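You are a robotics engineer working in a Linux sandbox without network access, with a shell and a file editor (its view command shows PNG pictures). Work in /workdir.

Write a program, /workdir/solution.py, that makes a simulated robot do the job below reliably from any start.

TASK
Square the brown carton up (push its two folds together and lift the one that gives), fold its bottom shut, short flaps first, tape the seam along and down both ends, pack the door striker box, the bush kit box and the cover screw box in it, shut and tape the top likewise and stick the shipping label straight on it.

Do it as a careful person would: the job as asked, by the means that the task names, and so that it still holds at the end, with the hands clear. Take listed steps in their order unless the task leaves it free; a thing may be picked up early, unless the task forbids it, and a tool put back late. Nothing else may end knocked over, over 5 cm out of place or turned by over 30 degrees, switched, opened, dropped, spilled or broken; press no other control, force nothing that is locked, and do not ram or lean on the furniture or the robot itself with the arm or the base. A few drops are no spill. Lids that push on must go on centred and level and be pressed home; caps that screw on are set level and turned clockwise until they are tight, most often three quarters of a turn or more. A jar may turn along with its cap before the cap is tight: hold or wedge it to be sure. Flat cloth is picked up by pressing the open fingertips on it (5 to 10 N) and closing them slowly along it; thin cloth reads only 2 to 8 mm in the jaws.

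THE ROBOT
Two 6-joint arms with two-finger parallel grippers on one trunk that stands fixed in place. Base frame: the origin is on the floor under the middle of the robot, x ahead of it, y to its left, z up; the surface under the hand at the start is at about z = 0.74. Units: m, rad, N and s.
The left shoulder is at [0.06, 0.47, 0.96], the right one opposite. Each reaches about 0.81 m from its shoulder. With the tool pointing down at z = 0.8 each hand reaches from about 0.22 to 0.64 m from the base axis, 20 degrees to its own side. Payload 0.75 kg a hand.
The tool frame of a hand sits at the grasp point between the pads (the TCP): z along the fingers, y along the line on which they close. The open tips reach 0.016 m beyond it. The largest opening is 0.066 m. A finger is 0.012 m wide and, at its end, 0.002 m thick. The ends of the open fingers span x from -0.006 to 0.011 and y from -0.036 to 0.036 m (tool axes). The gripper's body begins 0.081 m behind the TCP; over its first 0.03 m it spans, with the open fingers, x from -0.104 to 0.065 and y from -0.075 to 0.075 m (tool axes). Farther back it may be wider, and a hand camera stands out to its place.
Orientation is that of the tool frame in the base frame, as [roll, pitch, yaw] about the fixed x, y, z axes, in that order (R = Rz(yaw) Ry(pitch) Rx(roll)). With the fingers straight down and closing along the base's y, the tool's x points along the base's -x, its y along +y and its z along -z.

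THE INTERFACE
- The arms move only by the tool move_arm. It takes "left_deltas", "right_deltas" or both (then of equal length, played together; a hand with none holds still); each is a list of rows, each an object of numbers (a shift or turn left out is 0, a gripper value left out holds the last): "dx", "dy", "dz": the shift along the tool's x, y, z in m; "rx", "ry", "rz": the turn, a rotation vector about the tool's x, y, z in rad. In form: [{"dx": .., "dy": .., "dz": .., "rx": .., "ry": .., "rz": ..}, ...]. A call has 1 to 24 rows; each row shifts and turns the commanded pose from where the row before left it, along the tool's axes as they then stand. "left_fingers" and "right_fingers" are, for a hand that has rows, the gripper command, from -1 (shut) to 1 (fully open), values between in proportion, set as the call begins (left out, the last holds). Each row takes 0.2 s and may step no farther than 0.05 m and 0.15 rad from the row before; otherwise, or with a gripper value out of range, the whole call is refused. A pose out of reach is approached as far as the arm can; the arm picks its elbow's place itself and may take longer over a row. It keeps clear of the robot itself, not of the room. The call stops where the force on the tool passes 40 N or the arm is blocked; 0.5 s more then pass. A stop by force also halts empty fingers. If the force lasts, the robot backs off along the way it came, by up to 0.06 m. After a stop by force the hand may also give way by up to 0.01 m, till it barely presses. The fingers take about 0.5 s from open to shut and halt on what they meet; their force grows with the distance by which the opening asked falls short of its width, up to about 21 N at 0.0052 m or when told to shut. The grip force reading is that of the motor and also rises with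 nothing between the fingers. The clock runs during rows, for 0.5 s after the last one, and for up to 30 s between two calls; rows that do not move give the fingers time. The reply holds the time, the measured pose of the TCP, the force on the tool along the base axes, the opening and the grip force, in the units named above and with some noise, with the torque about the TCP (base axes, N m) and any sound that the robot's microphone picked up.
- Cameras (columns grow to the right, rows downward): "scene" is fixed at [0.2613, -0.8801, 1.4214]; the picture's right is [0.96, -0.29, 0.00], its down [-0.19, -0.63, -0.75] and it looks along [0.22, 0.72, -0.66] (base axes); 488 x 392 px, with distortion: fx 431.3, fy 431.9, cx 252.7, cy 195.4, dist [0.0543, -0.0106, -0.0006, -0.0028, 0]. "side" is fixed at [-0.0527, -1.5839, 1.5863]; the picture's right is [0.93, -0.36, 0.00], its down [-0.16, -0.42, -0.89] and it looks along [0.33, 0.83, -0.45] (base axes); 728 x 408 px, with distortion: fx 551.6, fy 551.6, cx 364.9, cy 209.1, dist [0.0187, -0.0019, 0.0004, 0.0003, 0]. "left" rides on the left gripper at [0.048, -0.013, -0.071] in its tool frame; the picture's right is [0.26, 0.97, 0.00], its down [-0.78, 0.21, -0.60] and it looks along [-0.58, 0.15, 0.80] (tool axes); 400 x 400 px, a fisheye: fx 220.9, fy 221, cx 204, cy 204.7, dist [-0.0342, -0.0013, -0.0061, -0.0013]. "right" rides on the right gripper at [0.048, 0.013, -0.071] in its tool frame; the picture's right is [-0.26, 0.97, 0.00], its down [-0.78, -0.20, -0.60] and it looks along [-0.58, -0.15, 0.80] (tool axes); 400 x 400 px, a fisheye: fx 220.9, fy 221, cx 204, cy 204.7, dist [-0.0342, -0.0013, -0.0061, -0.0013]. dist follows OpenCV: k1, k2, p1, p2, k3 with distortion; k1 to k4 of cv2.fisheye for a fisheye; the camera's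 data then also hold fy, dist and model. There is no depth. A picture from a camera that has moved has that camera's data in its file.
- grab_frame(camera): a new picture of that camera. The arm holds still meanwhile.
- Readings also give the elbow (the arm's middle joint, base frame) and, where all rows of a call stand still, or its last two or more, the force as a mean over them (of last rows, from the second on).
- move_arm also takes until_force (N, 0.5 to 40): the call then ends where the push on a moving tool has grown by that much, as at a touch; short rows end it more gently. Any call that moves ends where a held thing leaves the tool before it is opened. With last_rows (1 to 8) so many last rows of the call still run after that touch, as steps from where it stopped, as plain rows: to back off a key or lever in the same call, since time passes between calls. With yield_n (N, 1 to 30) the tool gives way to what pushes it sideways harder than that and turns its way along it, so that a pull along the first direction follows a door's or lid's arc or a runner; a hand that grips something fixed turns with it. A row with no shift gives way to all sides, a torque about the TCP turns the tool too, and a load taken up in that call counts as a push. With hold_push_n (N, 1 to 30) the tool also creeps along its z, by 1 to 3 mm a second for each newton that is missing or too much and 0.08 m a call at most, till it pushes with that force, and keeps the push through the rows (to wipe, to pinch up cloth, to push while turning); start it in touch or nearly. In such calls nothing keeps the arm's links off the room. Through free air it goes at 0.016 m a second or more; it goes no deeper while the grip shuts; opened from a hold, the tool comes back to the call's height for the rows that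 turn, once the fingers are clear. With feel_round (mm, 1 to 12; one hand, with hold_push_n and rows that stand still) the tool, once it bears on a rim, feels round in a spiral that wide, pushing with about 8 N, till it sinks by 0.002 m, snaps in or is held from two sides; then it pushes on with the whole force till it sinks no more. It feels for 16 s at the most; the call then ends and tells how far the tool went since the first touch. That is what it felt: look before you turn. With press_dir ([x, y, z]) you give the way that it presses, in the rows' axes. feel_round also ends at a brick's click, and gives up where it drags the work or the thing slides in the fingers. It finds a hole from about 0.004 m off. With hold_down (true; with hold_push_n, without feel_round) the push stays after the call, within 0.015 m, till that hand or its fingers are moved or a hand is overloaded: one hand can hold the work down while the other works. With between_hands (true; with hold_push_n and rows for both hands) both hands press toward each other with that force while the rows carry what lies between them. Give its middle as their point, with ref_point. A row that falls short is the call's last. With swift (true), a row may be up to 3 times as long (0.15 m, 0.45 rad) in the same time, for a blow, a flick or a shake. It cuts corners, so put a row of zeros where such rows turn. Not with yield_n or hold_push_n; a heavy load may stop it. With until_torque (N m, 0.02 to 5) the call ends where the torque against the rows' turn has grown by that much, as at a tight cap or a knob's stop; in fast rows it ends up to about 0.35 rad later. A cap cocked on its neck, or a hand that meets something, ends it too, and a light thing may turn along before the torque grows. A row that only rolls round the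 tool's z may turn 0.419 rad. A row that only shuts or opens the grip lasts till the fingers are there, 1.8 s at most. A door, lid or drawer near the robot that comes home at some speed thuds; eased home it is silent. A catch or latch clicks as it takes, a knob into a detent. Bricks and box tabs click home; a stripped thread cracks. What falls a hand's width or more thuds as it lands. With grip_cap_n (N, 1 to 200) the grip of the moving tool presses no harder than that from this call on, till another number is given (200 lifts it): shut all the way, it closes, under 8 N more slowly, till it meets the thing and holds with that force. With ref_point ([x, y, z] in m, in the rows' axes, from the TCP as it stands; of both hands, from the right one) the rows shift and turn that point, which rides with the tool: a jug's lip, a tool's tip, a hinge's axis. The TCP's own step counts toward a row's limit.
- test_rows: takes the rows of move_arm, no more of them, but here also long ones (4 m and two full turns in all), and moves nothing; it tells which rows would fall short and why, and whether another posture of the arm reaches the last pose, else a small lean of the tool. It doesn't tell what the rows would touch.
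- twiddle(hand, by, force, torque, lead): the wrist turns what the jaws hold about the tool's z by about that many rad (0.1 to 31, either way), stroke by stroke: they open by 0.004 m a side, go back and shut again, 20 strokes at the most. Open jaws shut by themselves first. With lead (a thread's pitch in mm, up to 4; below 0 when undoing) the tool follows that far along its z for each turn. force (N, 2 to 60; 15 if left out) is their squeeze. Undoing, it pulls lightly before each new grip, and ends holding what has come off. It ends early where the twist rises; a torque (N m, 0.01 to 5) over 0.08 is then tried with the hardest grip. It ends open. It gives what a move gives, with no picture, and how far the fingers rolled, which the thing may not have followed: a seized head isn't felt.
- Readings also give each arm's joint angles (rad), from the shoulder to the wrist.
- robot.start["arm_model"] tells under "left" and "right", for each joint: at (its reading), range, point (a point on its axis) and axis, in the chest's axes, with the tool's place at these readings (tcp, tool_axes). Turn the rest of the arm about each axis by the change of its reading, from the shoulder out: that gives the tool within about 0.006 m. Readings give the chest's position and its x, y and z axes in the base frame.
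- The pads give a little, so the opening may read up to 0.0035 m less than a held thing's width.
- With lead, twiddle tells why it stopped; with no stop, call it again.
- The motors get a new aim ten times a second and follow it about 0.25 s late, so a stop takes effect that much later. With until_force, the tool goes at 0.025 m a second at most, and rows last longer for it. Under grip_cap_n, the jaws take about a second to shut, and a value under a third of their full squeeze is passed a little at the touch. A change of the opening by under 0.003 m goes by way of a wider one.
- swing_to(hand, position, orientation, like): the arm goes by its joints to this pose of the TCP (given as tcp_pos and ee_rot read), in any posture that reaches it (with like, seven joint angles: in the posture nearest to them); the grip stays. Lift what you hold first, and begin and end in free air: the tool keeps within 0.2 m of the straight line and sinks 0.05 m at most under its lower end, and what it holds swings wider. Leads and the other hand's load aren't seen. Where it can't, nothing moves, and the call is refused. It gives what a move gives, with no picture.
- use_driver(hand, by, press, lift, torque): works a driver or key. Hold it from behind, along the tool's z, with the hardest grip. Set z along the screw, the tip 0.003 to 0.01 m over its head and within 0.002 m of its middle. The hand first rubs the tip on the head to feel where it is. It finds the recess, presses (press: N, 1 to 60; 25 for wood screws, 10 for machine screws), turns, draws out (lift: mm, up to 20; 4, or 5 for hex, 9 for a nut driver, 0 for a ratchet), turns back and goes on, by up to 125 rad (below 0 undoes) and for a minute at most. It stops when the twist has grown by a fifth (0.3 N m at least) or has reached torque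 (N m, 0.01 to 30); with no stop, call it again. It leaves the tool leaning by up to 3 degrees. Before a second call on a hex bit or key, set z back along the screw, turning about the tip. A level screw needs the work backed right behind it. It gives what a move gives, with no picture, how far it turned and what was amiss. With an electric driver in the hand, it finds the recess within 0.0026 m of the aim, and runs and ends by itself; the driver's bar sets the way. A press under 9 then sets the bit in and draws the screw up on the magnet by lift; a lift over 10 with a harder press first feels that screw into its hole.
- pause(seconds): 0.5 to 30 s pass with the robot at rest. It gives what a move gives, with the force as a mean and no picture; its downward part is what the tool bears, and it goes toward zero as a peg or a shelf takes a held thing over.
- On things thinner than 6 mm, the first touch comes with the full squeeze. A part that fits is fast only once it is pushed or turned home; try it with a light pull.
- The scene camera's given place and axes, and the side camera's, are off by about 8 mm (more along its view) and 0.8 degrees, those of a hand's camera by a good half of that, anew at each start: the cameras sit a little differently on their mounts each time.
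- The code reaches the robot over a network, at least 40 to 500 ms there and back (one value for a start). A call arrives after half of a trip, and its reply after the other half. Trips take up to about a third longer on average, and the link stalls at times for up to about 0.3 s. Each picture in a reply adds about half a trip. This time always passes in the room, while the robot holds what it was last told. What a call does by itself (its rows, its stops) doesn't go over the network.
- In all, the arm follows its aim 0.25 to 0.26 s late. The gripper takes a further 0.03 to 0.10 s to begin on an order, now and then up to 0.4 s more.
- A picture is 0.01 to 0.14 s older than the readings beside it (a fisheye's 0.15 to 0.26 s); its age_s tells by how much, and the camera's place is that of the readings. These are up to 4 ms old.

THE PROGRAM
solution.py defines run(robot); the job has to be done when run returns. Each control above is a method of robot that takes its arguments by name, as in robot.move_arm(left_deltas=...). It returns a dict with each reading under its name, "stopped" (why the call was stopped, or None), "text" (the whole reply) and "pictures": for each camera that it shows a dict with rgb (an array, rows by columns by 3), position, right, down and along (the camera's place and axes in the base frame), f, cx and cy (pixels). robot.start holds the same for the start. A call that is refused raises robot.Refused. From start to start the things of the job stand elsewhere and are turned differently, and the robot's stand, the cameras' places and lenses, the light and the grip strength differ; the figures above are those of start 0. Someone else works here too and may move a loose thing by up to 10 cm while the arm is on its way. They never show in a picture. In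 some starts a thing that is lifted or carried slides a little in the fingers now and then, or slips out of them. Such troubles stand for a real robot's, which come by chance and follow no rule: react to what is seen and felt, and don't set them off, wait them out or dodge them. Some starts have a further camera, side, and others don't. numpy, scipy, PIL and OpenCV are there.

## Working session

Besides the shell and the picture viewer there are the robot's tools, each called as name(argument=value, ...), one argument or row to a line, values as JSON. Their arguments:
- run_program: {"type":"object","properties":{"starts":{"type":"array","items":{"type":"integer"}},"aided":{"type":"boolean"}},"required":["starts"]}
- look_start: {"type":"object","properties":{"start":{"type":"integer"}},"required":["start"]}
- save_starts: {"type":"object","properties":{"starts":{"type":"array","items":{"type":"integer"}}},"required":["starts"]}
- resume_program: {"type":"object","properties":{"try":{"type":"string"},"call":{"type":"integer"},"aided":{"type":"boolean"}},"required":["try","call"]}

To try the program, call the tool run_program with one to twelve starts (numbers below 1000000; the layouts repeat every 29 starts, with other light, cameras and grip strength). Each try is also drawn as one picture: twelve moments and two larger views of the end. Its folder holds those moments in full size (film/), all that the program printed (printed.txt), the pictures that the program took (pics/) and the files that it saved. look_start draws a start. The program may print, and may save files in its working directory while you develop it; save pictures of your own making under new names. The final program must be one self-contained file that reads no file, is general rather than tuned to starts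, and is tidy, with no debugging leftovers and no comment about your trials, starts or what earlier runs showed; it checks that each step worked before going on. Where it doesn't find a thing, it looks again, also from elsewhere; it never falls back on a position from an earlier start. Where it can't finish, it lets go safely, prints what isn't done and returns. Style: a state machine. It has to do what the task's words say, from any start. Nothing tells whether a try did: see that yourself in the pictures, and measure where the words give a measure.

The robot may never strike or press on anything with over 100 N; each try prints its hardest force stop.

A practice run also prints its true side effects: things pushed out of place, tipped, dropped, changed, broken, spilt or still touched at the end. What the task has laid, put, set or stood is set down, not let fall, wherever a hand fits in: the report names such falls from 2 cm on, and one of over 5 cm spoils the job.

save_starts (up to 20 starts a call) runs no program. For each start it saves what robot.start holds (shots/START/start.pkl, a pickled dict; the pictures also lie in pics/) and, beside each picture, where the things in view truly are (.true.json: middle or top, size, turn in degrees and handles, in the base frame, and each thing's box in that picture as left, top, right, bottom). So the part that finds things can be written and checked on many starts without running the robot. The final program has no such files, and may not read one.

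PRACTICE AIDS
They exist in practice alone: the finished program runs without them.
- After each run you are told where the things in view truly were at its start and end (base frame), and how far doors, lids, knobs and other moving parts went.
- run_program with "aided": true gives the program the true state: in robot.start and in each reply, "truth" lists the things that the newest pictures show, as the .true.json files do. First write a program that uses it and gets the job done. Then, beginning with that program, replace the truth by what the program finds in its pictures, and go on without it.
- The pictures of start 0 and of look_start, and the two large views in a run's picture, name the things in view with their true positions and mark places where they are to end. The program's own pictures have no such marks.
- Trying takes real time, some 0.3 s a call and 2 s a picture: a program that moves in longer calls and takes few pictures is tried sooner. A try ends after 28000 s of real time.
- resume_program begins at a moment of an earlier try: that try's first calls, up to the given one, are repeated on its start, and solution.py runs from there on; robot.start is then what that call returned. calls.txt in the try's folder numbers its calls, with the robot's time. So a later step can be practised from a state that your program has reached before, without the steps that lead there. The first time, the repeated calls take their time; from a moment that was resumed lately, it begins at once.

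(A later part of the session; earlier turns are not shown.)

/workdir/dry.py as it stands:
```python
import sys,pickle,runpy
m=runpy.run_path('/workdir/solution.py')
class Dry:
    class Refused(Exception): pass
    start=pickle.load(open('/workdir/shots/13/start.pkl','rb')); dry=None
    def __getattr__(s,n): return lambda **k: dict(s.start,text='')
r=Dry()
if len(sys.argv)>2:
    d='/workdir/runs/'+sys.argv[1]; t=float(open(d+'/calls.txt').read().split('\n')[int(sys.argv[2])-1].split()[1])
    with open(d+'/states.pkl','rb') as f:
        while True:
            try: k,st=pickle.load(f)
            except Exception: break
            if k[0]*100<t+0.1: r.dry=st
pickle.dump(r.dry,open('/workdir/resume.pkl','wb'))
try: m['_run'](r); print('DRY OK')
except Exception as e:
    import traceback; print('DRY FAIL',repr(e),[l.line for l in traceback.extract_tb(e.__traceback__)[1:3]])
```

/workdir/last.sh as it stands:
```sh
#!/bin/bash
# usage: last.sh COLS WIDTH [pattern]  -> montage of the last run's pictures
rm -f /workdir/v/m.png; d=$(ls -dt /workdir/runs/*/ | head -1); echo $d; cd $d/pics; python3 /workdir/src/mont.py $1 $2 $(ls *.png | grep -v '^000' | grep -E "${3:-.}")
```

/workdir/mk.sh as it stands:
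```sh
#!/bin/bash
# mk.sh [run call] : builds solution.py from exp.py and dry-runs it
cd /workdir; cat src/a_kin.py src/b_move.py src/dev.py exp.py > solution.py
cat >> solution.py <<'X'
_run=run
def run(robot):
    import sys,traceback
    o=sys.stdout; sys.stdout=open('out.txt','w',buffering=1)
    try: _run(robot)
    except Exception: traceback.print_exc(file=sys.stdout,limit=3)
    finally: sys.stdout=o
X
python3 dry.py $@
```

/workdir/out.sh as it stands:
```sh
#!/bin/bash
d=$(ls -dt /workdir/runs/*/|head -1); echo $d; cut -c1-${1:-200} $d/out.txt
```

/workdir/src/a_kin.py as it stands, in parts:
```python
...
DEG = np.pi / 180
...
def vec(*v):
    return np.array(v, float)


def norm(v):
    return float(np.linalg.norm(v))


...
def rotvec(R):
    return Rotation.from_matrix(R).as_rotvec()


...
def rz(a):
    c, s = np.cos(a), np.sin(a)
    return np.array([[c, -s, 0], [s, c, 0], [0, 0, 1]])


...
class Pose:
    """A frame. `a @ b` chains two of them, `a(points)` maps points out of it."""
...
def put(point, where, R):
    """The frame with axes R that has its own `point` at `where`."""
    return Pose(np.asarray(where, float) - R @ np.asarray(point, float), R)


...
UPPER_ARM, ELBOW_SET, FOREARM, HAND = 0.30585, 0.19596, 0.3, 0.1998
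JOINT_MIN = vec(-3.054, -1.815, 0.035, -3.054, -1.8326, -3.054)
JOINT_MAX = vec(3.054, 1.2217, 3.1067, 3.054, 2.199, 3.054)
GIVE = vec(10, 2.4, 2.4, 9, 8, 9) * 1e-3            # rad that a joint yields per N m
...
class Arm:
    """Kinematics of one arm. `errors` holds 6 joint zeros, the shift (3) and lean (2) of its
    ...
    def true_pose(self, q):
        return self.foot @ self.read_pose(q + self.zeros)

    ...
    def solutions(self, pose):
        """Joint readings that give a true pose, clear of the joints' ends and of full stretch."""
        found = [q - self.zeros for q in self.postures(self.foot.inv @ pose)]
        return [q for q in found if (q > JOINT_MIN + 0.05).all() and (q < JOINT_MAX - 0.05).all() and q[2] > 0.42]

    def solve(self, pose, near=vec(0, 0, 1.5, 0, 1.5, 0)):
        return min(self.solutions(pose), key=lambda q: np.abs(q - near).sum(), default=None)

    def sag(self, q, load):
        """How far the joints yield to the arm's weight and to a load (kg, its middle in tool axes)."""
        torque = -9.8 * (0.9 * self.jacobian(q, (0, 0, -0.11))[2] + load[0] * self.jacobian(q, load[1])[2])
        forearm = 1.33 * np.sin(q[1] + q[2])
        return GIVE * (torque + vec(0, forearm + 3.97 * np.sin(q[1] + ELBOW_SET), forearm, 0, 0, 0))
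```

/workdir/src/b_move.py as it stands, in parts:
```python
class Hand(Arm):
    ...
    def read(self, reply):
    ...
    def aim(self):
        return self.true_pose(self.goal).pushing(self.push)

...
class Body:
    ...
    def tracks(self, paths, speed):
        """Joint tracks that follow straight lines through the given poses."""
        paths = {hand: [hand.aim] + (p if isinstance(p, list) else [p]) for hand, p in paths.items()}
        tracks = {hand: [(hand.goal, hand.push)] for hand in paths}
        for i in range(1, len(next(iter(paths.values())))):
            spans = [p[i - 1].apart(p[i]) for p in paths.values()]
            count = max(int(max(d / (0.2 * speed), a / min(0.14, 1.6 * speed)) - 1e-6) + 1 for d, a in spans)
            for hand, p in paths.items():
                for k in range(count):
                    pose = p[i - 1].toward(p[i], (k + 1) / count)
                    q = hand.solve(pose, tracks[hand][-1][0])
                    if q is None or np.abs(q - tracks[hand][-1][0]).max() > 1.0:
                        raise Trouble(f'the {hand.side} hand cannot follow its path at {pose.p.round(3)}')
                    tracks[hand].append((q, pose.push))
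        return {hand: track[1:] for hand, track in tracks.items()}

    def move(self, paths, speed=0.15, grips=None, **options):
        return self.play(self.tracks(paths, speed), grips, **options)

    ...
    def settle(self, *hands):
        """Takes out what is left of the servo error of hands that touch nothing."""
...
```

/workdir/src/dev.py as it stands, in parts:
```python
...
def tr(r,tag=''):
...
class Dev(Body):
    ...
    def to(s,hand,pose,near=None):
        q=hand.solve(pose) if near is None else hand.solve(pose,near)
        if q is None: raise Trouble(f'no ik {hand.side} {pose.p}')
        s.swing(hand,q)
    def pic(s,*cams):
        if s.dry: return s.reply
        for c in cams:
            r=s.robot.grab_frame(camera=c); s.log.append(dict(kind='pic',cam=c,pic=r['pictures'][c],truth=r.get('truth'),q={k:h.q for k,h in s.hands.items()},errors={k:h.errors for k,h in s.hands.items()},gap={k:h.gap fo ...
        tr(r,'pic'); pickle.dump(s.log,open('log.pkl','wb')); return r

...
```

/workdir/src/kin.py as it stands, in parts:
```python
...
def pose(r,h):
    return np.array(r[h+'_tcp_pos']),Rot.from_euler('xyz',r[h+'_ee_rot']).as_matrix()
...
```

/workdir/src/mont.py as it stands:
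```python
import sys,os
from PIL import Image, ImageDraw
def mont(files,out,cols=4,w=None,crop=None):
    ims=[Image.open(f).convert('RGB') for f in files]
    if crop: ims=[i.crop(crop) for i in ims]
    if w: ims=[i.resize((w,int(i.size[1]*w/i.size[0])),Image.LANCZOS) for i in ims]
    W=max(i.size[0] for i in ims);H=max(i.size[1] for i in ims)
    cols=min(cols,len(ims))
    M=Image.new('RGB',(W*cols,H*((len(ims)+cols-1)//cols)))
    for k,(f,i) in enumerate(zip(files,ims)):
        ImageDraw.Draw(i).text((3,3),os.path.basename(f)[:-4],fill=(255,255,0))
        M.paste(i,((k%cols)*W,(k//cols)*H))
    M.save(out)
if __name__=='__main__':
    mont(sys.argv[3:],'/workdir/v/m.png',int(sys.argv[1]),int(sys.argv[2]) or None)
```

```bash
cd /workdir; ./out.sh 130; ./last.sh 2 600
```

```text
/workdir/runs/032_start13/
   T  carton [0.334, -0.149, 0.866] y-106 t90 lw=85.8 rw=85.8
   T  carton [0.335, -0.152, 0.866] y-105 t90 lw=87 rw=87
   T  carton [0.336, -0.152, 0.866] y-105 t90 btf=1.3 lw=86.9 rw=86.9
   T  carton [0.334, -0.152, 0.882] y-105 t90 lw=87.2 rw=87.2
   T  carton [0.294, -0.101, 0.883] y-87 t90 btf=1.2 lw=86.6 rw=86.6
   T  carton [0.295, -0.102, 0.866] y-87 t90 btf=1.2 lw=86.7 rw=86.7
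   T  carton [0.294, -0.099, 0.866] y-86 t90 btf=1 lw=85.1 rw=85.1
   T 0 carton [0.294, -0.099, 0.866] y-86 t90 btf=1 lw=85.1 rw=85.1
   T 15 carton [0.3, -0.083, 0.867] y-88 t90 btf=1 lbf=9.1 lw=74 rbf=8.4 rw=74
   T 30 carton [0.305, -0.079, 0.866] y-90 t90 bbf=-3 btf=1.4 fbf=-3.5 lbf=20.4 lw=73.9 rbf=18.9 rw=73.9
   T 60 carton [0.306, -0.087, 0.866] y-92 t90 bbf=-5.1 btf=1.7 fbf=-4 lbf=48.3 lw=83.4 rbf=53.1 rw=83.4
   T 90 carton [0.304, -0.089, 0.866] y-93 t90 bbf=-1.5 fbf=-1.4 ftf=1.3 lbf=81.7 lw=87.4 rbf=87.1 rw=87.4
   T 60 carton [0.296, -0.093, 0.866] y-91 t90 bbf=-1.5 fbf=-1.4 ftf=1.4 lbf=57.9 lw=86.4 rbf=58.6 rw=86.4
   T 30 carton [0.294, -0.092, 0.866] y-91 t90 bbf=-1.5 fbf=-1.4 ftf=1.4 lbf=39.8 lw=85.4 rbf=42.9 rw=85.4
   T 90 carton [0.299, -0.093, 0.866] y-91 t90 bbf=-1.5 btf=1.7 fbf=-1.4 lbf=83.1 lw=87.4 rbf=89.4 rw=87.4
   T 110 carton [0.298, -0.093, 0.866] y-91 t90 bbf=-1.5 fbf=-1.4 lbf=100.1 lw=87.4 rbf=108.4 rw=87.4
   T 130 carton [0.299, -0.093, 0.866] y-91 t90 bbf=-1.5 fbf=-1.4 lbf=119.7 lw=87.4 rbf=124.2 rw=87.4
   T 100 carton [0.298, -0.093, 0.866] y-91 t90 bbf=-1.5 fbf=-1.4 lbf=96.6 lw=87.4 rbf=99.2 rw=87.4
   T 60 carton [0.298, -0.092, 0.866] y-91 t90 bbf=-1.4 fbf=-1.4 lbf=61.2 lw=86.6 rbf=65.4 rw=86.6
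   T 30 carton [0.298, -0.092, 0.866] y-91 t90 bbf=-1.4 fbf=-1.4 lbf=61 lw=86.6 rbf=65.4 rw=86.6
   T  carton [0.298, -0.092, 0.866] y-91 t90 bbf=-1.4 fbf=-1.4 lbf=61 lw=86.6 rbf=65.4 rw=86.6
   T pic carton [0.298, -0.092, 0.866] y-91 t90 bbf=-1.4 fbf=-1.4 lbf=61 lw=86.6 rbf=65.4 rw=86.6
/workdir/runs/032_start13/
```

```bash
cd /workdir
cat > exp.py <<'E'
def run(robot):
    b=Dev(robot,13); L,R=b.left,b.right; b.verbose=False
    C=Pose((0.3745,-0.098,0.866),rz(-1*DEG))
    def long(h,a,r=0.06,off=0):
        s=h.sign; dip=np.interp(a,(0,90),(35,45))
        return C@put(tip,vec(s*0.075,-s*0.012,0.0505)+r*vec(-s*np.sin(a*DEG),0,np.cos(a*DEG))+(0.007+off)*vec(s*np.cos(a*DEG),0,np.sin(a*DEG)),aim(-80 if h is L else 100,dip,0))
    b.move({h:h.aim+Z*0.04 for h in (L,R)})
    b.move({h:[long(h,0,off=0.02)+Z*0.04,long(h,0,off=0.02)] for h in (L,R)},0.1)
    for a in (0,15,30,45,60,75,90): b.move({h:long(h,a) for h in (L,R)},0.08); tr(b.reply,a)
    b.pic('side','left')
    for a in (100,110,90,60,30): b.move({h:long(h,a) for h in (L,R)},0.08); tr(b.reply,a); print(L.force,R.force)
    tr(robot.pause(seconds=5))
E
./mk.sh 032_start13 58 | tail -1
```

```text
DRY OK
```

resume_program(
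  try="032_start13",
  call=58,
  aided=true,
)

```text
start 13: the program ran to its end; ended at 126 s after 17 calls; force stops 4, the hardest at 42 N; side effects: sp carton back bottom is still touched; sp carton front bottom is still touched; picture: runs/033_start13/film.png
truly, at the start (base frame, m): brown carton middle [0.44, -0.125, 0.742], turned -90.0 degrees; door striker box middle [0.323, 0.072, 0.761], turned -169.0 degrees; brown carton inside top [0.395, -0.125, 0.818], turned -90.0 degrees; bush kit box middle [0.507, 0.082, 0.758], turned -10.0 degrees; cover screw box middle [0.472, 0.201, 0.755], turned -42.0 degrees; shipping label middle [0.588, 0.13, 0.815], turned -90.0 degrees; brown carton left bottom flap middle [0.355, -0.09, 0.748], turned to 0.0 degrees (shut 90.0, open 0.0); brown carton front bottom flap middle [0.351, -0.125, 0.742], turned to 0.0 degrees (shut 90.0, open 0.0); brown carton left wall middle [0.44, -0.09, 0.748], turned to 2.0 degrees (shut 90.0, open 0.0); brown carton back bottom flap middle [0.351, -0.275, 0.751], turned to 0.0 degrees (shut 90.0, open 0.0); brown carton back wall middle [0.44, -0.275, 0.751], turned to 178.0 degrees (shut 90.0, open 0.0); brown carton right bottom flap middle [0.355, -0.31, 0.744], turned to -0.0 degrees (shut 90.0, open 0.0); brown carton left top flap middle [0.525, -0.09, 0.748], turned to 0.0 degrees (shut 90.0, open 0.0); brown carton right wall middle [0.44, -0.31, 0.744], turned to 2.0 degrees (shut 90.0, open 0.0); brown carton front top flap middle [0.529, -0.125, 0.742], turned to 0.0 degrees (shut 90.0, open 0.0); brown carton back top flap middle [0.529, -0.275, 0.751], turned to 0.0 degrees (shut 90.0, open 0.0)
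truly, at the end (base frame, m): brown carton middle [0.306, -0.082, 0.875], turned -110.0 degrees; door striker box middle [0.323, 0.072, 0.761], turned -169.0 degrees; bush kit box middle [0.507, 0.082, 0.758], turned -10.0 degrees; cover screw box middle [0.472, 0.201, 0.755], turned -42.0 degrees; shipping label middle [0.588, 0.13, 0.815], turned -90.0 degrees; brown carton back bottom flap middle [0.444, -0.134, 0.97], turned to 5.4 degrees (shut 90.0, open 0.0); brown carton front bottom flap middle [0.306, -0.085, 0.964], turned to 5.7 degrees (shut 90.0, open 0.0); brown carton back wall middle [0.451, -0.134, 0.881], turned to 90.0 degrees (shut 90.0, open 0.0); brown carton right bottom flap middle [0.349, -0.182, 0.94], turned to 63.8 degrees (shut 90.0, open 0.0); brown carton left bottom flap middle [0.402, -0.035, 0.945], turned to 61.3 degrees (shut 90.0, open 0.0); brown carton right wall middle [0.341, -0.213, 0.875], turned to 90.0 degrees (shut 90.0, open 0.0); brown carton left wall middle [0.417, -0.003, 0.881], turned to 90.0 degrees (shut 90.0, open 0.0); brown carton back top flap middle [0.455, -0.133, 0.792], turned to 0.1 degrees (shut 90.0, open 0.0); brown carton front top flap middle [0.311, -0.081, 0.787], turned to 1.3 degrees (shut 90.0, open 0.0); brown carton right top flap middle [0.345, -0.212, 0.79], turned to -0.0 degrees (shut 90.0, open 0.0); brown carton left top flap middle [0.42, -0.002, 0.796], turned to 0.0 degrees (shut 90.0, open 0.0)
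truly, parts that move: brown carton left bottom flap turns from 90 (shut) to 0 (open) degrees: 0 at the start, 0 to 119.7 on the way, 61.3 at the end; brown carton front bottom flap turns from 90 (shut) to 0 (open) degrees: 0 at the start, -4 to 5.9 on the way, 5.7 at the end; brown carton left wall turns from 90 (shut) to 0 (open) degrees: 2 at the start, 2 to 90.1 on the way, 90 at the end; brown carton back bottom flap turns from 90 (shut) to 0 (open) degrees: 0 at the start, -5.1 to 5.5 on the way, 5.4 at the end; brown carton back wall turns from 90 (shut) to 0 (open) degrees: 178 at the start, 89.9 to 178 on the way, 90 at the end; brown carton right bottom flap turns from 90 (shut) to 0 (open) degrees: -0 at the start, -0 to 124.2 on the way, 63.8 at the end; brown carton left top flap turns from 90 (shut) to 0 (open) degrees: 0 at the start, 0 to 0 on the way, 0 at the end; brown carton right wall turns from 90 (shut) to 0 (open) degrees: 2 at the start, 2 to 90.1 on the way, 90 at the end
```

```bash
cd /workdir; ./out.sh 130; ./last.sh 2 600
```

```text
/workdir/runs/033_start13/
   T 0 carton [0.298, -0.09, 0.866] y-95 t90 bbf=1.9 btf=1 fbf=2 lbf=60.9 lw=88.1 rbf=64 rw=88.1
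   T 15 carton [0.298, -0.087, 0.866] y-101 t90 bbf=5.1 btf=1 fbf=5.7 lbf=61 lw=90.1 rbf=63.9 rw=90.1
   T 30 carton [0.298, -0.092, 0.866] y-103 t90 bbf=5.4 btf=1 fbf=5.8 lbf=61 lw=90 rbf=63.9 rw=90
   T 45 carton [0.298, -0.099, 0.866] y-104 t90 bbf=5.5 fbf=5.8 lbf=61.1 lw=90 rbf=64 rw=90
   T 60 carton [0.3, -0.103, 0.867] y-105 t90 bbf=5.5 btf=1.5 fbf=5.9 lbf=61.2 lw=90 rbf=64 rw=90
l 109.2 r10 [ 0.354 -0.074  0.95 ] e [-52. -22.  34.] [-3. -0. -5.] F [ 2. -4.  4.] g0.0 ['stopped in row 1 (left hand): the force
r 109.2 r10 [ 0.395 -0.122  0.95 ] e [ 58. -43.  34.] [ 2. -5. -8.] F [-2. -3. -2.] g0.0 ['stopped in row 1 (left hand): the force
   T 75 carton [0.302, -0.107, 0.866] y-106 t90 bbf=5.2 btf=1.2 fbf=5.7 ftf=-1.2 lbf=61.3 lw=90.1 rbf=64 rw=90.1
l 111.2 r12 [ 0.358 -0.075  0.935] e [-52. -24.  48.] [-4. -1. -5.] F [ 1. -2.  2.] g0.0 ['stopped in row 6 (left hand): the force
r 111.2 r12 [ 0.391 -0.121  0.935] e [ 68. -44.  43.] [  4.  -5. -10.] F [-0. -1.  0.] g0.0 ['stopped in row 6 (left hand): the fo
   T 90 carton [0.305, -0.109, 0.866] y-106 t90 bbf=5.1 btf=3.8 fbf=5.7 ftf=-1.9 lbf=61.4 lw=90.1 rbf=64.1 rw=90.1
   T pic carton [0.305, -0.109, 0.866] y-106 t90 bbf=5.1 btf=3.8 fbf=5.7 ftf=-1.9 lbf=61.4 lw=90.1 rbf=64.1 rw=90.1
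l 113.6 r16 [ 0.358 -0.075  0.924] e [-52. -25.  58.] [-5. -2. -6.] F [ 1. -3.  2.] g0.0 ['stopped in row 7 (left hand): the force
r 113.6 r16 [ 0.391 -0.121  0.924] e [ 72. -46.  50.] [  4.  -6. -12.] F [-2. -2.  0.] g0.0 ['stopped in row 7 (left hand): the fo
   T 100 carton [0.306, -0.111, 0.866] y-106 t90 bbf=5.2 btf=4.1 fbf=5.7 ftf=-1.6 lbf=61.5 lw=90 rbf=64.1 rw=90
[ 1.  -2.6  1.8] [-2.2 -1.9  0.3]
l 115.7 r19 [ 0.357 -0.075  0.914] e [-58. -28.  51.] [-4. -1. -6.] F [ 0. -0.  1.] g0.0 ['stopped in row 7 (right hand): the forc
r 115.7 r19 [ 0.392 -0.121  0.914] e [ 72. -45.  55.] [  5.  -6. -12.] F [-0. -1. -0.] g0.0 ['stopped in row 7 (right hand): the f
   T 110 carton [0.304, -0.11, 0.866] y-106 t90 bbf=5.2 btf=2.4 fbf=5.6 lbf=61.2 lw=90 rbf=63.9 rw=90
[ 0.1 -0.2  1.1] [-0.4 -0.9 -0.4]
l 117.8 r21 [ 0.358 -0.075  0.935] e [-62. -28.  29.] [-2.  0. -7.] F [ 0. -2.  1.] g0.0 ['stopped in row 6 (right hand): the arm 
r 117.8 r21 [ 0.391 -0.121  0.935] e [ 70. -47.  32.] [  4.  -4. -13.] F [ 1. -0. -1.] g0.0 ['stopped in row 6 (right hand): the a
   T 90 carton [0.302, -0.111, 0.866] y-106 t90 bbf=5 fbf=5.6 ftf=1.5 lbf=61 lw=90.1 rbf=63.9 rw=90.1
[ 0.5 -1.6  1.2] [ 1.  -0.3 -0.7]
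   T 60 carton [0.298, -0.1, 0.866] y-109 t90 bbf=5.5 fbf=5.8 ftf=1.5 lbf=61 lw=90 rbf=63.9 rw=90
[-12.2   1.7   3.6] [ 11.2 -13.1   2.8]
   T 30 carton [0.305, -0.083, 0.876] y-110 t88 bbf=5.3 fbf=5.7 ftf=1.3 lbf=61.1 lw=90 rbf=63.8 rw=90
[-5.2 -2.1 -1.2] [ 3.5 -6.8  0. ]
   T  carton [0.306, -0.082, 0.875] y-110 t88 bbf=5.4 fbf=5.7 ftf=1.3 lbf=61.3 lw=90 rbf=63.8 rw=90
/workdir/runs/033_start13/
```

```bash
cd /workdir
cat > exp.py <<'E'
def run(robot):
    b=Dev(robot,13); L,R=b.left,b.right; b.verbose=False
    C=Pose((0.3745,-0.098,0.866),rz(-1*DEG))
    def short(h,a,r=0.06,off=0):
        s=-h.sign; dip=np.interp(a,(0,90,135,160),(25,48,62,72))
        return C@put(tip,vec(0,s*0.11,0.0475)+r*vec(0,-s*np.sin(a*DEG),np.cos(a*DEG))+(0.007+off)*vec(0,s*np.cos(a*DEG),np.sin(a*DEG)),aim(-90*s,dip,45*s))
    def go(*A): b.move({h:[short(h,a) for a in A] for h in (L,R)},0.08); tr(b.reply,A[-1])
    go(130); robot.pause(seconds=10); go(100,60)
    go(100,130); robot.pause(seconds=30); robot.pause(seconds=30); go(100,60); tr(robot.pause(seconds=10))
    go(100,130,145); go(155); print(L.force,R.force); robot.pause(seconds=3); go(130,100,60)
E
sed -n 48,53p runs/032*/calls.txt; ./mk.sh 032_start13 51 | tail -1
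```

```text
48 80.7 s move_arm
49 82.1 s move_arm
50 83.1 s move_arm
51 84.2 s move_arm
52 85.3 s move_arm
53 86.5 s move_arm
DRY OK
```

resume_program(
  try="032_start13",
  call=51,
  aided=true,
)

```text
start 13: the program ran to its end; ended at 181 s after 12 calls; force stops 0; side effects: none; picture: runs/034_start13/film.png
truly, at the start (base frame, m): brown carton middle [0.44, -0.125, 0.742], turned -90.0 degrees; door striker box middle [0.323, 0.072, 0.761], turned -169.0 degrees; brown carton inside top [0.395, -0.125, 0.818], turned -90.0 degrees; bush kit box middle [0.507, 0.082, 0.758], turned -10.0 degrees; cover screw box middle [0.472, 0.201, 0.755], turned -42.0 degrees; shipping label middle [0.588, 0.13, 0.815], turned -90.0 degrees; brown carton left bottom flap middle [0.355, -0.09, 0.748], turned to 0.0 degrees (shut 90.0, open 0.0); brown carton front bottom flap middle [0.351, -0.125, 0.742], turned to 0.0 degrees (shut 90.0, open 0.0); brown carton left wall middle [0.44, -0.09, 0.748], turned to 2.0 degrees (shut 90.0, open 0.0); brown carton back bottom flap middle [0.351, -0.275, 0.751], turned to 0.0 degrees (shut 90.0, open 0.0); brown carton back wall middle [0.44, -0.275, 0.751], turned to 178.0 degrees (shut 90.0, open 0.0); brown carton right bottom flap middle [0.355, -0.31, 0.744], turned to -0.0 degrees (shut 90.0, open 0.0); brown carton left top flap middle [0.525, -0.09, 0.748], turned to 0.0 degrees (shut 90.0, open 0.0); brown carton right wall middle [0.44, -0.31, 0.744], turned to 2.0 degrees (shut 90.0, open 0.0); brown carton front top flap middle [0.529, -0.125, 0.742], turned to 0.0 degrees (shut 90.0, open 0.0); brown carton back top flap middle [0.529, -0.275, 0.751], turned to 0.0 degrees (shut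 90.0, open 0.0)
truly, at the end (base frame, m): brown carton middle [0.297, -0.096, 0.866], turned -91.0 degrees; door striker box middle [0.323, 0.072, 0.761], turned -169.0 degrees; brown carton inside top [0.374, -0.097, 0.911], turned -91.0 degrees; bush kit box middle [0.507, 0.082, 0.758], turned -10.0 degrees; cover screw box middle [0.472, 0.201, 0.755], turned -42.0 degrees; shipping label middle [0.588, 0.13, 0.815], turned -90.0 degrees; brown carton left bottom flap middle [0.373, -0.026, 0.92], turned to 80.2 degrees (shut 90.0, open 0.0); brown carton right bottom flap middle [0.374, -0.174, 0.913], turned to 90.3 degrees (shut 90.0, open 0.0); brown carton left wall middle [0.376, 0.011, 0.866], turned to 87.4 degrees (shut 90.0, open 0.0); brown carton right wall middle [0.372, -0.212, 0.866], turned to 87.4 degrees (shut 90.0, open 0.0); brown carton back bottom flap middle [0.451, -0.105, 0.955], turned to -1.3 degrees (shut 90.0, open 0.0); brown carton front bottom flap middle [0.296, -0.096, 0.955], turned to -1.3 degrees (shut 90.0, open 0.0); brown carton back wall middle [0.45, -0.105, 0.866], turned to 92.6 degrees (shut 90.0, open 0.0); brown carton right top flap middle [0.371, -0.212, 0.782], turned to -0.0 degrees (shut 90.0, open 0.0); brown carton left top flap middle [0.376, 0.011, 0.782], turned to 0.0 degrees (shut 90.0, open 0.0); brown carton back top flap middle [0.45, -0.105, 0.778], turned to 0.6 degrees (shut 90.0, open 0.0)
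truly, parts that move: brown carton left bottom flap turns from 90 (shut) to 0 (open) degrees: 0 at the start, 0 to 134.9 on the way, 80.2 at the end; brown carton front bottom flap turns from 90 (shut) to 0 (open) degrees: 0 at the start, -4 to 0.1 on the way, -1.3 at the end; brown carton left wall turns from 90 (shut) to 0 (open) degrees: 2 at the start, 2 to 87.4 on the way, 87.4 at the end; brown carton back bottom flap turns from 90 (shut) to 0 (open) degrees: 0 at the start, -5.1 to 0 on the way, -1.3 at the end; brown carton back wall turns from 90 (shut) to 0 (open) degrees: 178 at the start, 92.6 to 178 on the way, 92.6 at the end; brown carton right bottom flap turns from 90 (shut) to 0 (open) degrees: -0 at the start, -0 to 134.1 on the way, 90.3 at the end; brown carton left top flap turns from 90 (shut) to 0 (open) degrees: 0 at the start, 0 to 0 on the way, 0 at the end; brown carton right wall turns from 90 (shut) to 0 (open) degrees: 2 at the start, 2 to 87.4 on the way, 87.4 at the end
```

```bash
cd /workdir; ./out.sh 130
```

```text
/workdir/runs/034_start13/
   T 130 carton [0.299, -0.093, 0.866] y-91 t90 bbf=-1.5 btf=1.8 fbf=-1.4 lbf=120.6 lw=87.4 rbf=126.4 rw=87.4
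   T 60 carton [0.299, -0.093, 0.866] y-91 t90 bbf=-1.4 fbf=-1.4 lbf=72.3 lw=87.4 rbf=87.5 rw=87.4
   T 130 carton [0.299, -0.094, 0.866] y-91 t90 bbf=-1.4 btf=1.4 fbf=-1.4 lbf=121.6 lw=87.4 rbf=126.3 rw=87.4
   T 60 carton [0.298, -0.094, 0.866] y-91 t90 bbf=-1.3 btf=1 fbf=-1.3 lbf=73.4 lw=87.4 rbf=86.3 rw=87.4
   T  carton [0.298, -0.094, 0.866] y-91 t90 bbf=-1.3 btf=1 fbf=-1.3 lbf=73.4 lw=87.4 rbf=86.3 rw=87.4
   T 145 carton [0.299, -0.095, 0.866] y-91 t90 bbf=-1.3 btf=1.2 fbf=-1.3 lbf=131.4 lw=87.4 rbf=130.6 rw=87.4
   T 155 carton [0.296, -0.095, 0.866] y-91 t90 bbf=-1.3 fbf=-1.3 lbf=134.7 lw=86.7 rbf=133.9 rw=86.7
[-1.1 -4.1  4.6] [-2.   4.5 12.1]
   T 60 carton [0.297, -0.096, 0.866] y-91 t90 bbf=-1.3 fbf=-1.3 lbf=80.2 lw=87.4 rbf=90.3 rw=87.4
```

```bash
cd /workdir
cat > exp.py <<'E'
def run(robot):
    b=Dev(robot,13); L,R=b.left,b.right; b.verbose=False
    C=Pose((0.3735,-0.1,0.866),rz(-1*DEG))
    def long(h,a,r=0.055,off=0):
        s=h.sign; dip=np.interp(a,(0,90),(35,45))
        return C@put(tip,vec(s*0.075,-s*0.0,0.0505)+r*vec(-s*np.sin(a*DEG),0,np.cos(a*DEG))+(0.007+off)*vec(s*np.cos(a*DEG),0,np.sin(a*DEG)),aim(-70 if h is L else 105,dip,0))
    b.move({h:h.aim+vec(0,-h.sign*0.03,0.08) for h in (L,R)})
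    b.move({h:[long(h,0,off=0.025)+Z*0.05,long(h,0,off=0.025)] for h in (L,R)},0.1)
    for a in (0,15,25,35,45,60,75,90):
        if not b.move({h:long(h,a) for h in (L,R)},0.08): break
        tr(b.reply,a); print(L.force,R.force)
    b.pic('side','left')
E
./mk.sh 034_start13 63 | tail -1
```

```text
DRY FAIL Trouble('the left hand cannot follow its path at [ 0.262 -0.086  1.031]') ['b.move({h:[long(h,0,off=0.025)+Z*0.05,long(h,0,off=0.025)] for h in (L,R)},0.1)', 'return self.play(self.tracks(paths, speed), grips, **options)']
```

resume_program(
  try="034_start13",
  call=63,
  aided=true,
)

```text
start 13: the program ran to its end; ended at 182 s after 1 calls; force stops 0; side effects: none; picture: runs/035_start13/film.png
truly, at the start (base frame, m): brown carton middle [0.44, -0.125, 0.742], turned -90.0 degrees; door striker box middle [0.323, 0.072, 0.761], turned -169.0 degrees; brown carton inside top [0.395, -0.125, 0.818], turned -90.0 degrees; bush kit box middle [0.507, 0.082, 0.758], turned -10.0 degrees; cover screw box middle [0.472, 0.201, 0.755], turned -42.0 degrees; shipping label middle [0.588, 0.13, 0.815], turned -90.0 degrees; brown carton left bottom flap middle [0.355, -0.09, 0.748], turned to 0.0 degrees (shut 90.0, open 0.0); brown carton front bottom flap middle [0.351, -0.125, 0.742], turned to 0.0 degrees (shut 90.0, open 0.0); brown carton left wall middle [0.44, -0.09, 0.748], turned to 2.0 degrees (shut 90.0, open 0.0); brown carton back bottom flap middle [0.351, -0.275, 0.751], turned to 0.0 degrees (shut 90.0, open 0.0); brown carton back wall middle [0.44, -0.275, 0.751], turned to 178.0 degrees (shut 90.0, open 0.0); brown carton right bottom flap middle [0.355, -0.31, 0.744], turned to -0.0 degrees (shut 90.0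, open 0.0); brown carton left top flap middle [0.525, -0.09, 0.748], turned to 0.0 degrees (shut 90.0, open 0.0); brown carton right wall middle [0.44, -0.31, 0.744], turned to 2.0 degrees (shut 90.0, open 0.0); brown carton front top flap middle [0.529, -0.125, 0.742], turned to 0.0 degrees (shut 90.0, open 0.0); brown carton back top flap middle [0.529, -0.275, 0.751], turned to 0.0 degrees (shut 90.0, open 0.0)
truly, at the end (base frame, m): brown carton middle [0.297, -0.096, 0.866], turned -91.0 degrees; door striker box middle [0.323, 0.072, 0.761], turned -169.0 degrees; brown carton inside top [0.374, -0.097, 0.911], turned -91.0 degrees; bush kit box middle [0.507, 0.082, 0.758], turned -10.0 degrees; cover screw box middle [0.472, 0.201, 0.755], turned -42.0 degrees; shipping label middle [0.588, 0.13, 0.815], turned -90.0 degrees; brown carton left bottom flap middle [0.373, -0.026, 0.92], turned to 80.2 degrees (shut 90.0, open 0.0); brown carton right bottom flap middle [0.374, -0.174, 0.913], turned to 90.3 degrees (shut 90.0, open 0.0); brown carton back bottom flap middle [0.451, -0.105, 0.955], turned to -1.3 degrees (shut 90.0, open 0.0); brown carton front bottom flap middle [0.296, -0.096, 0.955], turned to -1.3 degrees (shut 90.0, open 0.0); brown carton right wall middle [0.372, -0.212, 0.866], turned to 87.4 degrees (shut 90.0, open 0.0); brown carton left wall middle [0.376, 0.011, 0.866], turned to 87.4 degrees (shut 90.0, open 0.0); brown carton back wall middle [0.45, -0.105, 0.866], turned to 92.6 degrees (shut 90.0, open 0.0); brown carton right top flap middle [0.371, -0.212, 0.782], turned to -0.0 degrees (shut 90.0, open 0.0); brown carton left top flap middle [0.376, 0.011, 0.782], turned to 0.0 degrees (shut 90.0, open 0.0); brown carton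 back top flap middle [0.45, -0.105, 0.778], turned to 0.6 degrees (shut 90.0, open 0.0)
truly, parts that move: brown carton left bottom flap turns from 90 (shut) to 0 (open) degrees: 0 at the start, 0 to 134.9 on the way, 80.2 at the end; brown carton front bottom flap turns from 90 (shut) to 0 (open) degrees: 0 at the start, -1.4 to 0 on the way, -1.3 at the end; brown carton left wall turns from 90 (shut) to 0 (open) degrees: 2 at the start, 2 to 87.4 on the way, 87.4 at the end; brown carton back bottom flap turns from 90 (shut) to 0 (open) degrees: 0 at the start, -1.5 to 0 on the way, -1.3 at the end; brown carton back wall turns from 90 (shut) to 0 (open) degrees: 178 at the start, 92.6 to 178 on the way, 92.6 at the end; brown carton right bottom flap turns from 90 (shut) to 0 (open) degrees: -0 at the start, -0 to 134.1 on the way, 90.3 at the end; brown carton left top flap turns from 90 (shut) to 0 (open) degrees: 0 at the start, 0 to 0 on the way, 0 at the end; brown carton right wall turns from 90 (shut) to 0 (open) degrees: 2 at the start, 2 to 87.4 on the way, 87.4 at the end
```

```bash
cd /workdir; ./out.sh 130; ./last.sh 2 600
```

```text
/workdir/runs/035_start13/
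Traceback (most recent call last):
  File "solution.py", line 408, in run
    try: _run(robot)
         ~~~~^^^^^^^
  File "solution.py", line 399, in run
    b.move({h:[long(h,0,off=0.025)+Z*0.05,long(h,0,off=0.025)] for h in (L,R)},0.1)
    ~~~~~~^^^^^^^^^^^^^^^^^^^^^^^^^^^^^^^^^^^^^^^^^^^^^^^^^^^^^^^^^^^^^^^^^^^^^^^^^
  File "solution.py", line 288, in move
    return self.play(self.tracks(paths, speed), grips, **options)
                     ~~~~~~~~~~~^^^^^^^^^^^^^^
<run_path>.Trouble: the left hand cannot follow its path at [ 0.262 -0.086  1.031]
/workdir/runs/035_start13/./last.sh: line 3: cd: /workdir/runs/035_start13//pics: No such file or directory
ls: cannot access '*.png': No such file or directory
Traceback (most recent call last):
  File "/workdir/src/mont.py", line 15, in <module>
    mont(sys.argv[3:],'/workdir/v/m.png',int(sys.argv[1]),int(sys.argv[2]) or None)
    ~~~~^^^^^^^^^^^^^^^^^^^^^^^^^^^^^^^^^^^^^^^^^^^^^^^^^^^^^^^^^^^^^^^^^^^^^^^^^^^
  File "/workdir/src/mont.py", line 7, in mont
    W=max(i.size[0] for i in ims);H=max(i.size[1] for i in ims)
ValueError: max() iterable argument is empty
```

```bash
cd /workdir; python3 - <<'E'
s=open('src/a_kin.py').read()
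s=s.replace('''    def sag(self''','''    def follow(self, pose, last, point):
        """The joints one step on from `last`. Where they cannot give the whole pose, the tool's `point`
        keeps its place and the tool leans."""
        q = self.solve(pose, last)
        if q is not None and np.abs(q - last).max() < 0.3:
            return q

        def miss(q):
            at = self.true_pose(q)
            return np.r_[(at(point) - pose(point)) * 100, rotvec(at.R.T @ pose.R), (q - last) * 0.1]

        last = np.clip(last, JOINT_MIN + 1e-6, JOINT_MAX - 1e-6)
        bounds = np.maximum(JOINT_MIN, last - 0.3), np.minimum(JOINT_MAX, last + 0.3)
        fit = least_squares(miss, last, bounds=bounds, max_nfev=30)
        return fit.x if norm(fit.fun[:3]) < 0.2 and norm(fit.fun[3:6]) < 0.3 else None

    def sag(self''')
s=s.replace('''JOINT_MIN = vec(-3.054, -1.815, 0.035, -3.054, -1.8326, -3.054)
JOINT_MAX = vec(3.054, 1.2217, 3.1067, 3.054, 2.199, 3.054)''','''JOINT_MIN = vec(-3.0, -1.77, 0.42, -3.0, -1.78, -3.0)
JOINT_MAX = vec(3.0, 1.17, 3.05, 3.0, 2.15, 3.0)''')
s=s.replace("(q > JOINT_MIN + 0.05).all() and (q < JOINT_MAX - 0.05).all() and q[2] > 0.42]","(q > JOINT_MIN).all() and (q < JOINT_MAX).all()]")
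open('src/a_kin.py','w').write(s)
s=open('src/b_move.py').read()
s=s.replace('''                    q = hand.solve(pose, tracks[hand][-1][0])
                    if q is None or np.abs(q - tracks[hand][-1][0]).max() > 1.0:''','''                    q = hand.follow(pose, tracks[hand][-1][0], hand.bears_at)
                    if q is None:''')
open('src/b_move.py','w').write(s)
E
./mk.sh 034_start13 63 | grep -v T
```

```text
l [0.376 0.006 1.04 ] [ 0.78  0.29  1.47 -2.31 -0.91  1.13]
r [ 0.373 -0.202  1.04 ] [ 0.36 -0.06  1.95 -2.18 -1.1   0.78]
l [ 0.262 -0.086  0.981] [ 1.22  0.32  1.69 -3.   -0.21  2.97]
r [ 0.484 -0.115  0.981] [ 0.4   0.56  1.3  -2.11 -1.29  1.43]
l [ 0.287 -0.086  0.981] [ 1.17  0.35  1.65 -2.87 -0.24  2.81]
r [ 0.459 -0.114  0.981] [ 0.42  0.49  1.43 -2.09 -1.25  1.39]
[ 4.3 -6.  -1. ] [ 4.7  2.7 -0.9]
l [ 0.302 -0.087  0.981] [ 1.14  0.37  1.59 -2.84 -0.3   2.77]
r [ 0.444 -0.114  0.981] [ 0.44  0.44  1.49 -2.11 -1.22  1.4 ]
[ 4.3 -6.  -1. ] [ 4.7  2.7 -0.9]
l [ 0.311 -0.087  0.979] [ 1.13  0.39  1.56 -2.82 -0.34  2.75]
r [ 0.435 -0.113  0.979] [ 0.46  0.42  1.53 -2.13 -1.19  1.4 ]
[ 4.3 -6.  -1. ] [ 4.7  2.7 -0.9]
l [ 0.32  -0.087  0.976] [ 1.11  0.41  1.53 -2.82 -0.38  2.73]
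r [ 0.426 -0.113  0.976] [ 0.47  0.39  1.57 -2.14 -1.17  1.41]
[ 4.3 -6.  -1. ] [ 4.7  2.7 -0.9]
l [ 0.328 -0.088  0.971] [ 1.09  0.43  1.5  -2.81 -0.4   2.72]
r [ 0.418 -0.113  0.971] [ 0.49  0.38  1.6  -2.15 -1.15  1.41]
[ 4.3 -6.  -1. ] [ 4.7  2.7 -0.9]
l [ 0.339 -0.088  0.961] [ 1.08  0.47  1.46 -2.81 -0.44  2.7 ]
r [ 0.407 -0.112  0.961] [ 0.51  0.36  1.65 -2.17 -1.11  1.41]
[ 4.3 -6.  -1. ] [ 4.7  2.7 -0.9]
l [ 0.346 -0.089  0.948] [ 1.06  0.5   1.43 -2.81 -0.47  2.7 ]
r [ 0.4   -0.112  0.948] [ 0.52  0.36  1.68 -2.18 -1.07  1.4 ]
[ 4.3 -6.  -1. ] [ 4.7  2.7 -0.9]
l [ 0.35  -0.089  0.935] [ 1.06  0.53  1.41 -2.82 -0.48  2.7 ]
r [ 0.396 -0.111  0.935] [ 0.54  0.37  1.7  -2.2  -1.04  1.4 ]
[ 4.3 -6.  -1. ] [ 4.7  2.7 -0.9]
DRY OK
```

```bash
cd /workdir; python3 - <<'E'
s=open('exp.py').read()
s=s.replace("    b.move({h:[long(h,0,off=0.025)+Z*0.05,long(h,0,off=0.025)] for h in (L,R)},0.1)\n","    b.to(L,long(L,0,off=0.025)+Z*0.1)\n    b.move({h:[long(h,0,off=0.025)+Z*0.05,long(h,0,off=0.025)] for h in (L,R)},0.1)\n")
open('exp.py','w').write(s)
E
./mk.sh 034_start13 63 | tail -1
```

```text
DRY OK
```

resume_program(
  try="034_start13",
  call=63,
  aided=true,
)

```text
start 13: the program ran to its end; ended at 196 s after 13 calls; force stops 0; side effects: sp carton back bottom is still touched; sp carton front bottom is still touched; picture: runs/036_start13/film.png
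truly, at the start (base frame, m): brown carton middle [0.44, -0.125, 0.742], turned -90.0 degrees; door striker box middle [0.323, 0.072, 0.761], turned -169.0 degrees; brown carton inside top [0.395, -0.125, 0.818], turned -90.0 degrees; bush kit box middle [0.507, 0.082, 0.758], turned -10.0 degrees; cover screw box middle [0.472, 0.201, 0.755], turned -42.0 degrees; shipping label middle [0.588, 0.13, 0.815], turned -90.0 degrees; brown carton left bottom flap middle [0.355, -0.09, 0.748], turned to 0.0 degrees (shut 90.0, open 0.0); brown carton front bottom flap middle [0.351, -0.125, 0.742], turned to 0.0 degrees (shut 90.0, open 0.0); brown carton left wall middle [0.44, -0.09, 0.748], turned to 2.0 degrees (shut 90.0, open 0.0); brown carton back bottom flap middle [0.351, -0.275, 0.751], turned to 0.0 degrees (shut 90.0, open 0.0); brown carton back wall middle [0.44, -0.275, 0.751], turned to 178.0 degrees (shut 90.0, open 0.0); brown carton right bottom flap middle [0.355, -0.31, 0.744], turned to -0.0 degrees (shut 90.0, open 0.0); brown carton left top flap middle [0.525, -0.09, 0.748], turned to 0.0 degrees (shut 90.0, open 0.0); brown carton right wall middle [0.44, -0.31, 0.744], turned to 2.0 degrees (shut 90.0, open 0.0); brown carton front top flap middle [0.529, -0.125, 0.742], turned to 0.0 degrees (shut 90.0, open 0.0); brown carton back top flap middle [0.529, -0.275, 0.751], turned to 0.0 degrees (shut 90.0, open 0.0)
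truly, at the end (base frame, m): brown carton middle [0.297, -0.103, 0.866], turned -98.0 degrees; door striker box middle [0.323, 0.072, 0.761], turned -169.0 degrees; brown carton inside top [0.373, -0.114, 0.911], turned -98.0 degrees; bush kit box middle [0.507, 0.082, 0.758], turned -10.0 degrees; cover screw box middle [0.472, 0.201, 0.755], turned -42.0 degrees; shipping label middle [0.588, 0.13, 0.815], turned -90.0 degrees; brown carton back bottom flap middle [0.436, -0.124, 0.953], turned to 19.6 degrees (shut 90.0, open 0.0); brown carton front bottom flap middle [0.309, -0.105, 0.953], turned to 19.1 degrees (shut 90.0, open 0.0); brown carton back wall middle [0.449, -0.125, 0.866], turned to 90.1 degrees (shut 90.0, open 0.0); brown carton right bottom flap middle [0.362, -0.188, 0.919], turned to 81.2 degrees (shut 90.0, open 0.0); brown carton left bottom flap middle [0.384, -0.041, 0.919], turned to 81.2 degrees (shut 90.0, open 0.0); brown carton right wall middle [0.357, -0.225, 0.866], turned to 89.9 degrees (shut 90.0, open 0.0); brown carton left wall middle [0.389, -0.003, 0.866], turned to 89.9 degrees (shut 90.0, open 0.0); brown carton front top flap middle [0.297, -0.103, 0.778], turned to 0.7 degrees (shut 90.0, open 0.0); brown carton back top flap middle [0.448, -0.125, 0.778], turned to 1.3 degrees (shut 90.0, open 0.0); brown carton right top flap middle [0.356, -0.225, 0.781], turned to -0.0 degrees (shut 90.0, open 0.0)
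truly, parts that move: brown carton left bottom flap turns from 90 (shut) to 0 (open) degrees: 0 at the start, 0 to 81.2 on the way, 81.2 at the end; brown carton front bottom flap turns from 90 (shut) to 0 (open) degrees: 0 at the start, -1.3 to 19.1 on the way, 19.1 at the end; brown carton left wall turns from 90 (shut) to 0 (open) degrees: 2 at the start, 2 to 90.2 on the way, 89.9 at the end; brown carton back bottom flap turns from 90 (shut) to 0 (open) degrees: 0 at the start, -1.3 to 19.6 on the way, 19.6 at the end; brown carton back wall turns from 90 (shut) to 0 (open) degrees: 178 at the start, 89.8 to 178 on the way, 90.1 at the end; brown carton right bottom flap turns from 90 (shut) to 0 (open) degrees: -0 at the start, -0 to 90.3 on the way, 81.2 at the end; brown carton left top flap turns from 90 (shut) to 0 (open) degrees: 0 at the start, 0 to 0 on the way, 0 at the end; brown carton right wall turns from 90 (shut) to 0 (open) degrees: 2 at the start, 2 to 90.2 on the way, 89.9 at the end
```

```bash
cd /workdir; ./out.sh 130; ./last.sh 2 600
```

```text
/workdir/runs/036_start13/
   T 0 carton [0.295, -0.095, 0.866] y-92 t90 bbf=1.2 lbf=80.2 lw=87.5 rbf=85.6 rw=87.5
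[-4.3  4.7  0.4] [ 7.7  2.7 -0.8]
   T 15 carton [0.293, -0.097, 0.866] y-94 t90 bbf=6.3 fbf=6.6 lbf=80.1 lw=88.5 rbf=80.2 rw=88.5
[-4.8  5.2  1. ] [ 8.9  2.6 -1.8]
   T 25 carton [0.293, -0.099, 0.866] y-95 t90 bbf=11.2 fbf=9.6 lbf=80.1 lw=90.1 rbf=80.1 rw=90.1
[-6.7  5.8  1.2] [10.   1.1 -1. ]
   T 35 carton [0.294, -0.101, 0.866] y-96 t90 bbf=14.8 fbf=12.7 lbf=80.3 lw=90.2 rbf=80.1 rw=90.2
[-8.4  8.   2.1] [11.6  0.3  1.7]
   T 45 carton [0.293, -0.102, 0.866] y-97 t90 bbf=16.8 fbf=16.2 ftf=1.5 lbf=80.4 lw=89.9 rbf=80.1 rw=90
[-9.4  8.3  3.8] [13.8 -0.5  2.1]
   T 60 carton [0.294, -0.103, 0.866] y-98 t90 bbf=17.5 fbf=17.3 ftf=1.8 lbf=80.5 lw=89.9 rbf=80.3 rw=89.9
[-14.3  10.2   7.9] [17.9 -1.1  8.5]
   T 75 carton [0.295, -0.103, 0.866] y-98 t90 bbf=18.3 fbf=18 ftf=1.8 lbf=80.7 lw=89.9 rbf=80.6 rw=89.9
[-16.2  12.4  10.8] [21.2  0.1 13.6]
   T 90 carton [0.297, -0.103, 0.866] y-98 t90 bbf=19.2 btf=1.4 fbf=18.8 lbf=81.1 lw=89.9 rbf=81.1 rw=89.9
[-17.5  12.   14. ] [20.7 -2.6 23.2]
   T pic carton [0.297, -0.103, 0.866] y-98 t90 bbf=19.5 btf=1.3 fbf=19 lbf=81.2 lw=89.9 rbf=81.2 rw=89.9
/workdir/runs/036_start13/
```

```bash
cd /workdir
sed -n 39,42p runs/032*/calls.txt; cat > exp.py <<'E'
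def run(robot):
    b=Dev(robot,13); L,R=b.left,b.right; b.verbose=False
    T=Pose((0.37,-0.1,0.918),rz(1.5*DEG)); G=0.066
    def flap(out,hinge,a,r,off=0.002):
        a=a*DEG; return hinge+r*(Z*np.cos(a)-out*np.sin(a))+off*(out*np.cos(a)+Z*np.sin(a))
    def shorts(a,off=0):
        return {L:T@put(tip,flap(Y,vec(0.03,0.1117,-0.005),a,np.interp(a,(0,90),(0.055,0.042)),0.005+off),aim(-90,np.interp(a,(0,100),(25,44)),0)),
                R:T@put(tip-Y*G/2,flap(-Y,vec(0.03,-0.1117,-0.005),a,np.interp(a,(0,90),(0.055,0.065)),0.002+off),aim(0,100,0))}
    b.move({h:h.aim+vec(0,-h.sign*0.02,0.15) for h in (L,R)},grips={L:0})
    b.to(L,shorts(0,0.04)[L]+Z*0.1); b.to(R,shorts(0,0.02)[R]+Z*0.06)
    b.move({h:[h.aim,p] for h,p in shorts(0,0.02).items()},0.1); b.settle(L,R); tr(b.reply)
    for a in (0,15,30,50,70,90,110): b.move(shorts(a),0.08); tr(b.reply,a)
    b.move({R:T@put(tip,(0.03,0,-0.025),aim(0,100,0))},0.05); tr(b.reply,'wedge')
    def near(a,off=0): return T@put(tip,flap(-X,vec(-0.0767,0.04,-0.002),a,0.052,0.006+off),aim(-45,np.interp(a,(0,90),(45,50)),0))
    b.move({L:[shorts(60)[L],shorts(0,0.03)[L]]},0.08); tr(b.reply,'left off'); b.pic('side','right')
    b.move({L:[near(0,0.03)+Y*0.11,near(0,0.03)]},0.1); tr(b.reply)
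    for a in (0,15,30,50,70,90): b.move({L:near(a)},0.08); tr(b.reply,a)
    b.pic('side','right')
E
./mk.sh 032_start13 40 | grep -v T | tail -32
```

```text
39 70.1 s move_arm
40 71.3 s move_arm
41 73.1 s move_arm
42 74.1 s move_arm
l [0.37  0.078 1.043] [ 0.6   0.11  1.88 -1.77 -0.91  1.33]
r [ 0.37  -0.278  1.043] [ 0.03 -0.07  2.12 -1.92 -1.37  1.16]
l [0.396 0.072 1.075] [ 0.59  0.13  1.73  1.28  0.85 -1.66]
r [ 0.405 -0.2    1.044] [0.62 0.36 1.14 0.12 1.75 0.63]
l [0.396 0.052 0.975] [ 0.62  0.31  1.84  1.54  0.76 -2.03]
r [ 0.405 -0.2    0.984] [0.62 0.37 1.33 0.12 1.56 0.61]
l [0.397 0.032 0.975] [ 0.66  0.34  1.79  1.53  0.72 -2.  ]
r [ 0.405 -0.18   0.984] [0.66 0.41 1.26 0.13 1.58 0.65]
l [0.397 0.018 0.973] [ 0.7   0.37  1.72  1.43  0.69 -1.88]
r [ 0.404 -0.165  0.984] [0.68 0.45 1.21 0.13 1.6  0.68]
l [0.397 0.005 0.968] [ 0.73  0.39  1.67  1.33  0.66 -1.77]
r [ 0.404 -0.15   0.98 ] [0.7  0.48 1.16 0.13 1.61 0.7 ]
l [ 0.398 -0.008  0.957] [ 0.76  0.43  1.6   1.2   0.63 -1.63]
r [ 0.404 -0.133  0.969] [0.73 0.53 1.12 0.14 1.6  0.73]
l [ 0.398 -0.015  0.943] [ 0.78  0.47  1.54  1.08  0.62 -1.51]
r [ 0.403 -0.12   0.952] [0.75 0.58 1.1  0.14 1.57 0.74]
l [ 0.398 -0.018  0.929] [ 0.8   0.5   1.51  0.96  0.63 -1.41]
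r [ 0.403 -0.113  0.931] [0.76 0.61 1.12 0.14 1.52 0.75]
l [ 0.398 -0.017  0.914] [ 0.8   0.53  1.5   0.92  0.62 -1.38]
r [ 0.403 -0.116  0.908] [0.76 0.61 1.18 0.14 1.45 0.74]
r [ 0.403 -0.099  0.909] [0.78 0.66 1.1  0.14 1.48 0.76]
l [0.396 0.062 0.975] [ 0.6   0.29  1.87  1.54  0.77 -2.04]
l [ 0.248 -0.055  0.979] [ 1.39  0.32  1.61  2.44 -0.73 -2.1 ]
l [ 0.278 -0.054  0.979] [ 1.32  0.34  1.58  2.48 -0.69 -2.19]
l [ 0.292 -0.054  0.979] [ 1.29  0.35  1.55  2.54 -0.69 -2.26]
l [ 0.305 -0.054  0.976] [ 1.26  0.37  1.52  2.58 -0.69 -2.32]
l [ 0.32  -0.054  0.966] [ 1.22  0.4   1.5   2.63 -0.68 -2.38]
l [ 0.331 -0.054  0.951] [ 1.2   0.43  1.49  2.66 -0.66 -2.42]
l [ 0.337 -0.054  0.934] [ 1.18  0.47  1.48  2.67 -0.64 -2.43]
DRY OK
```

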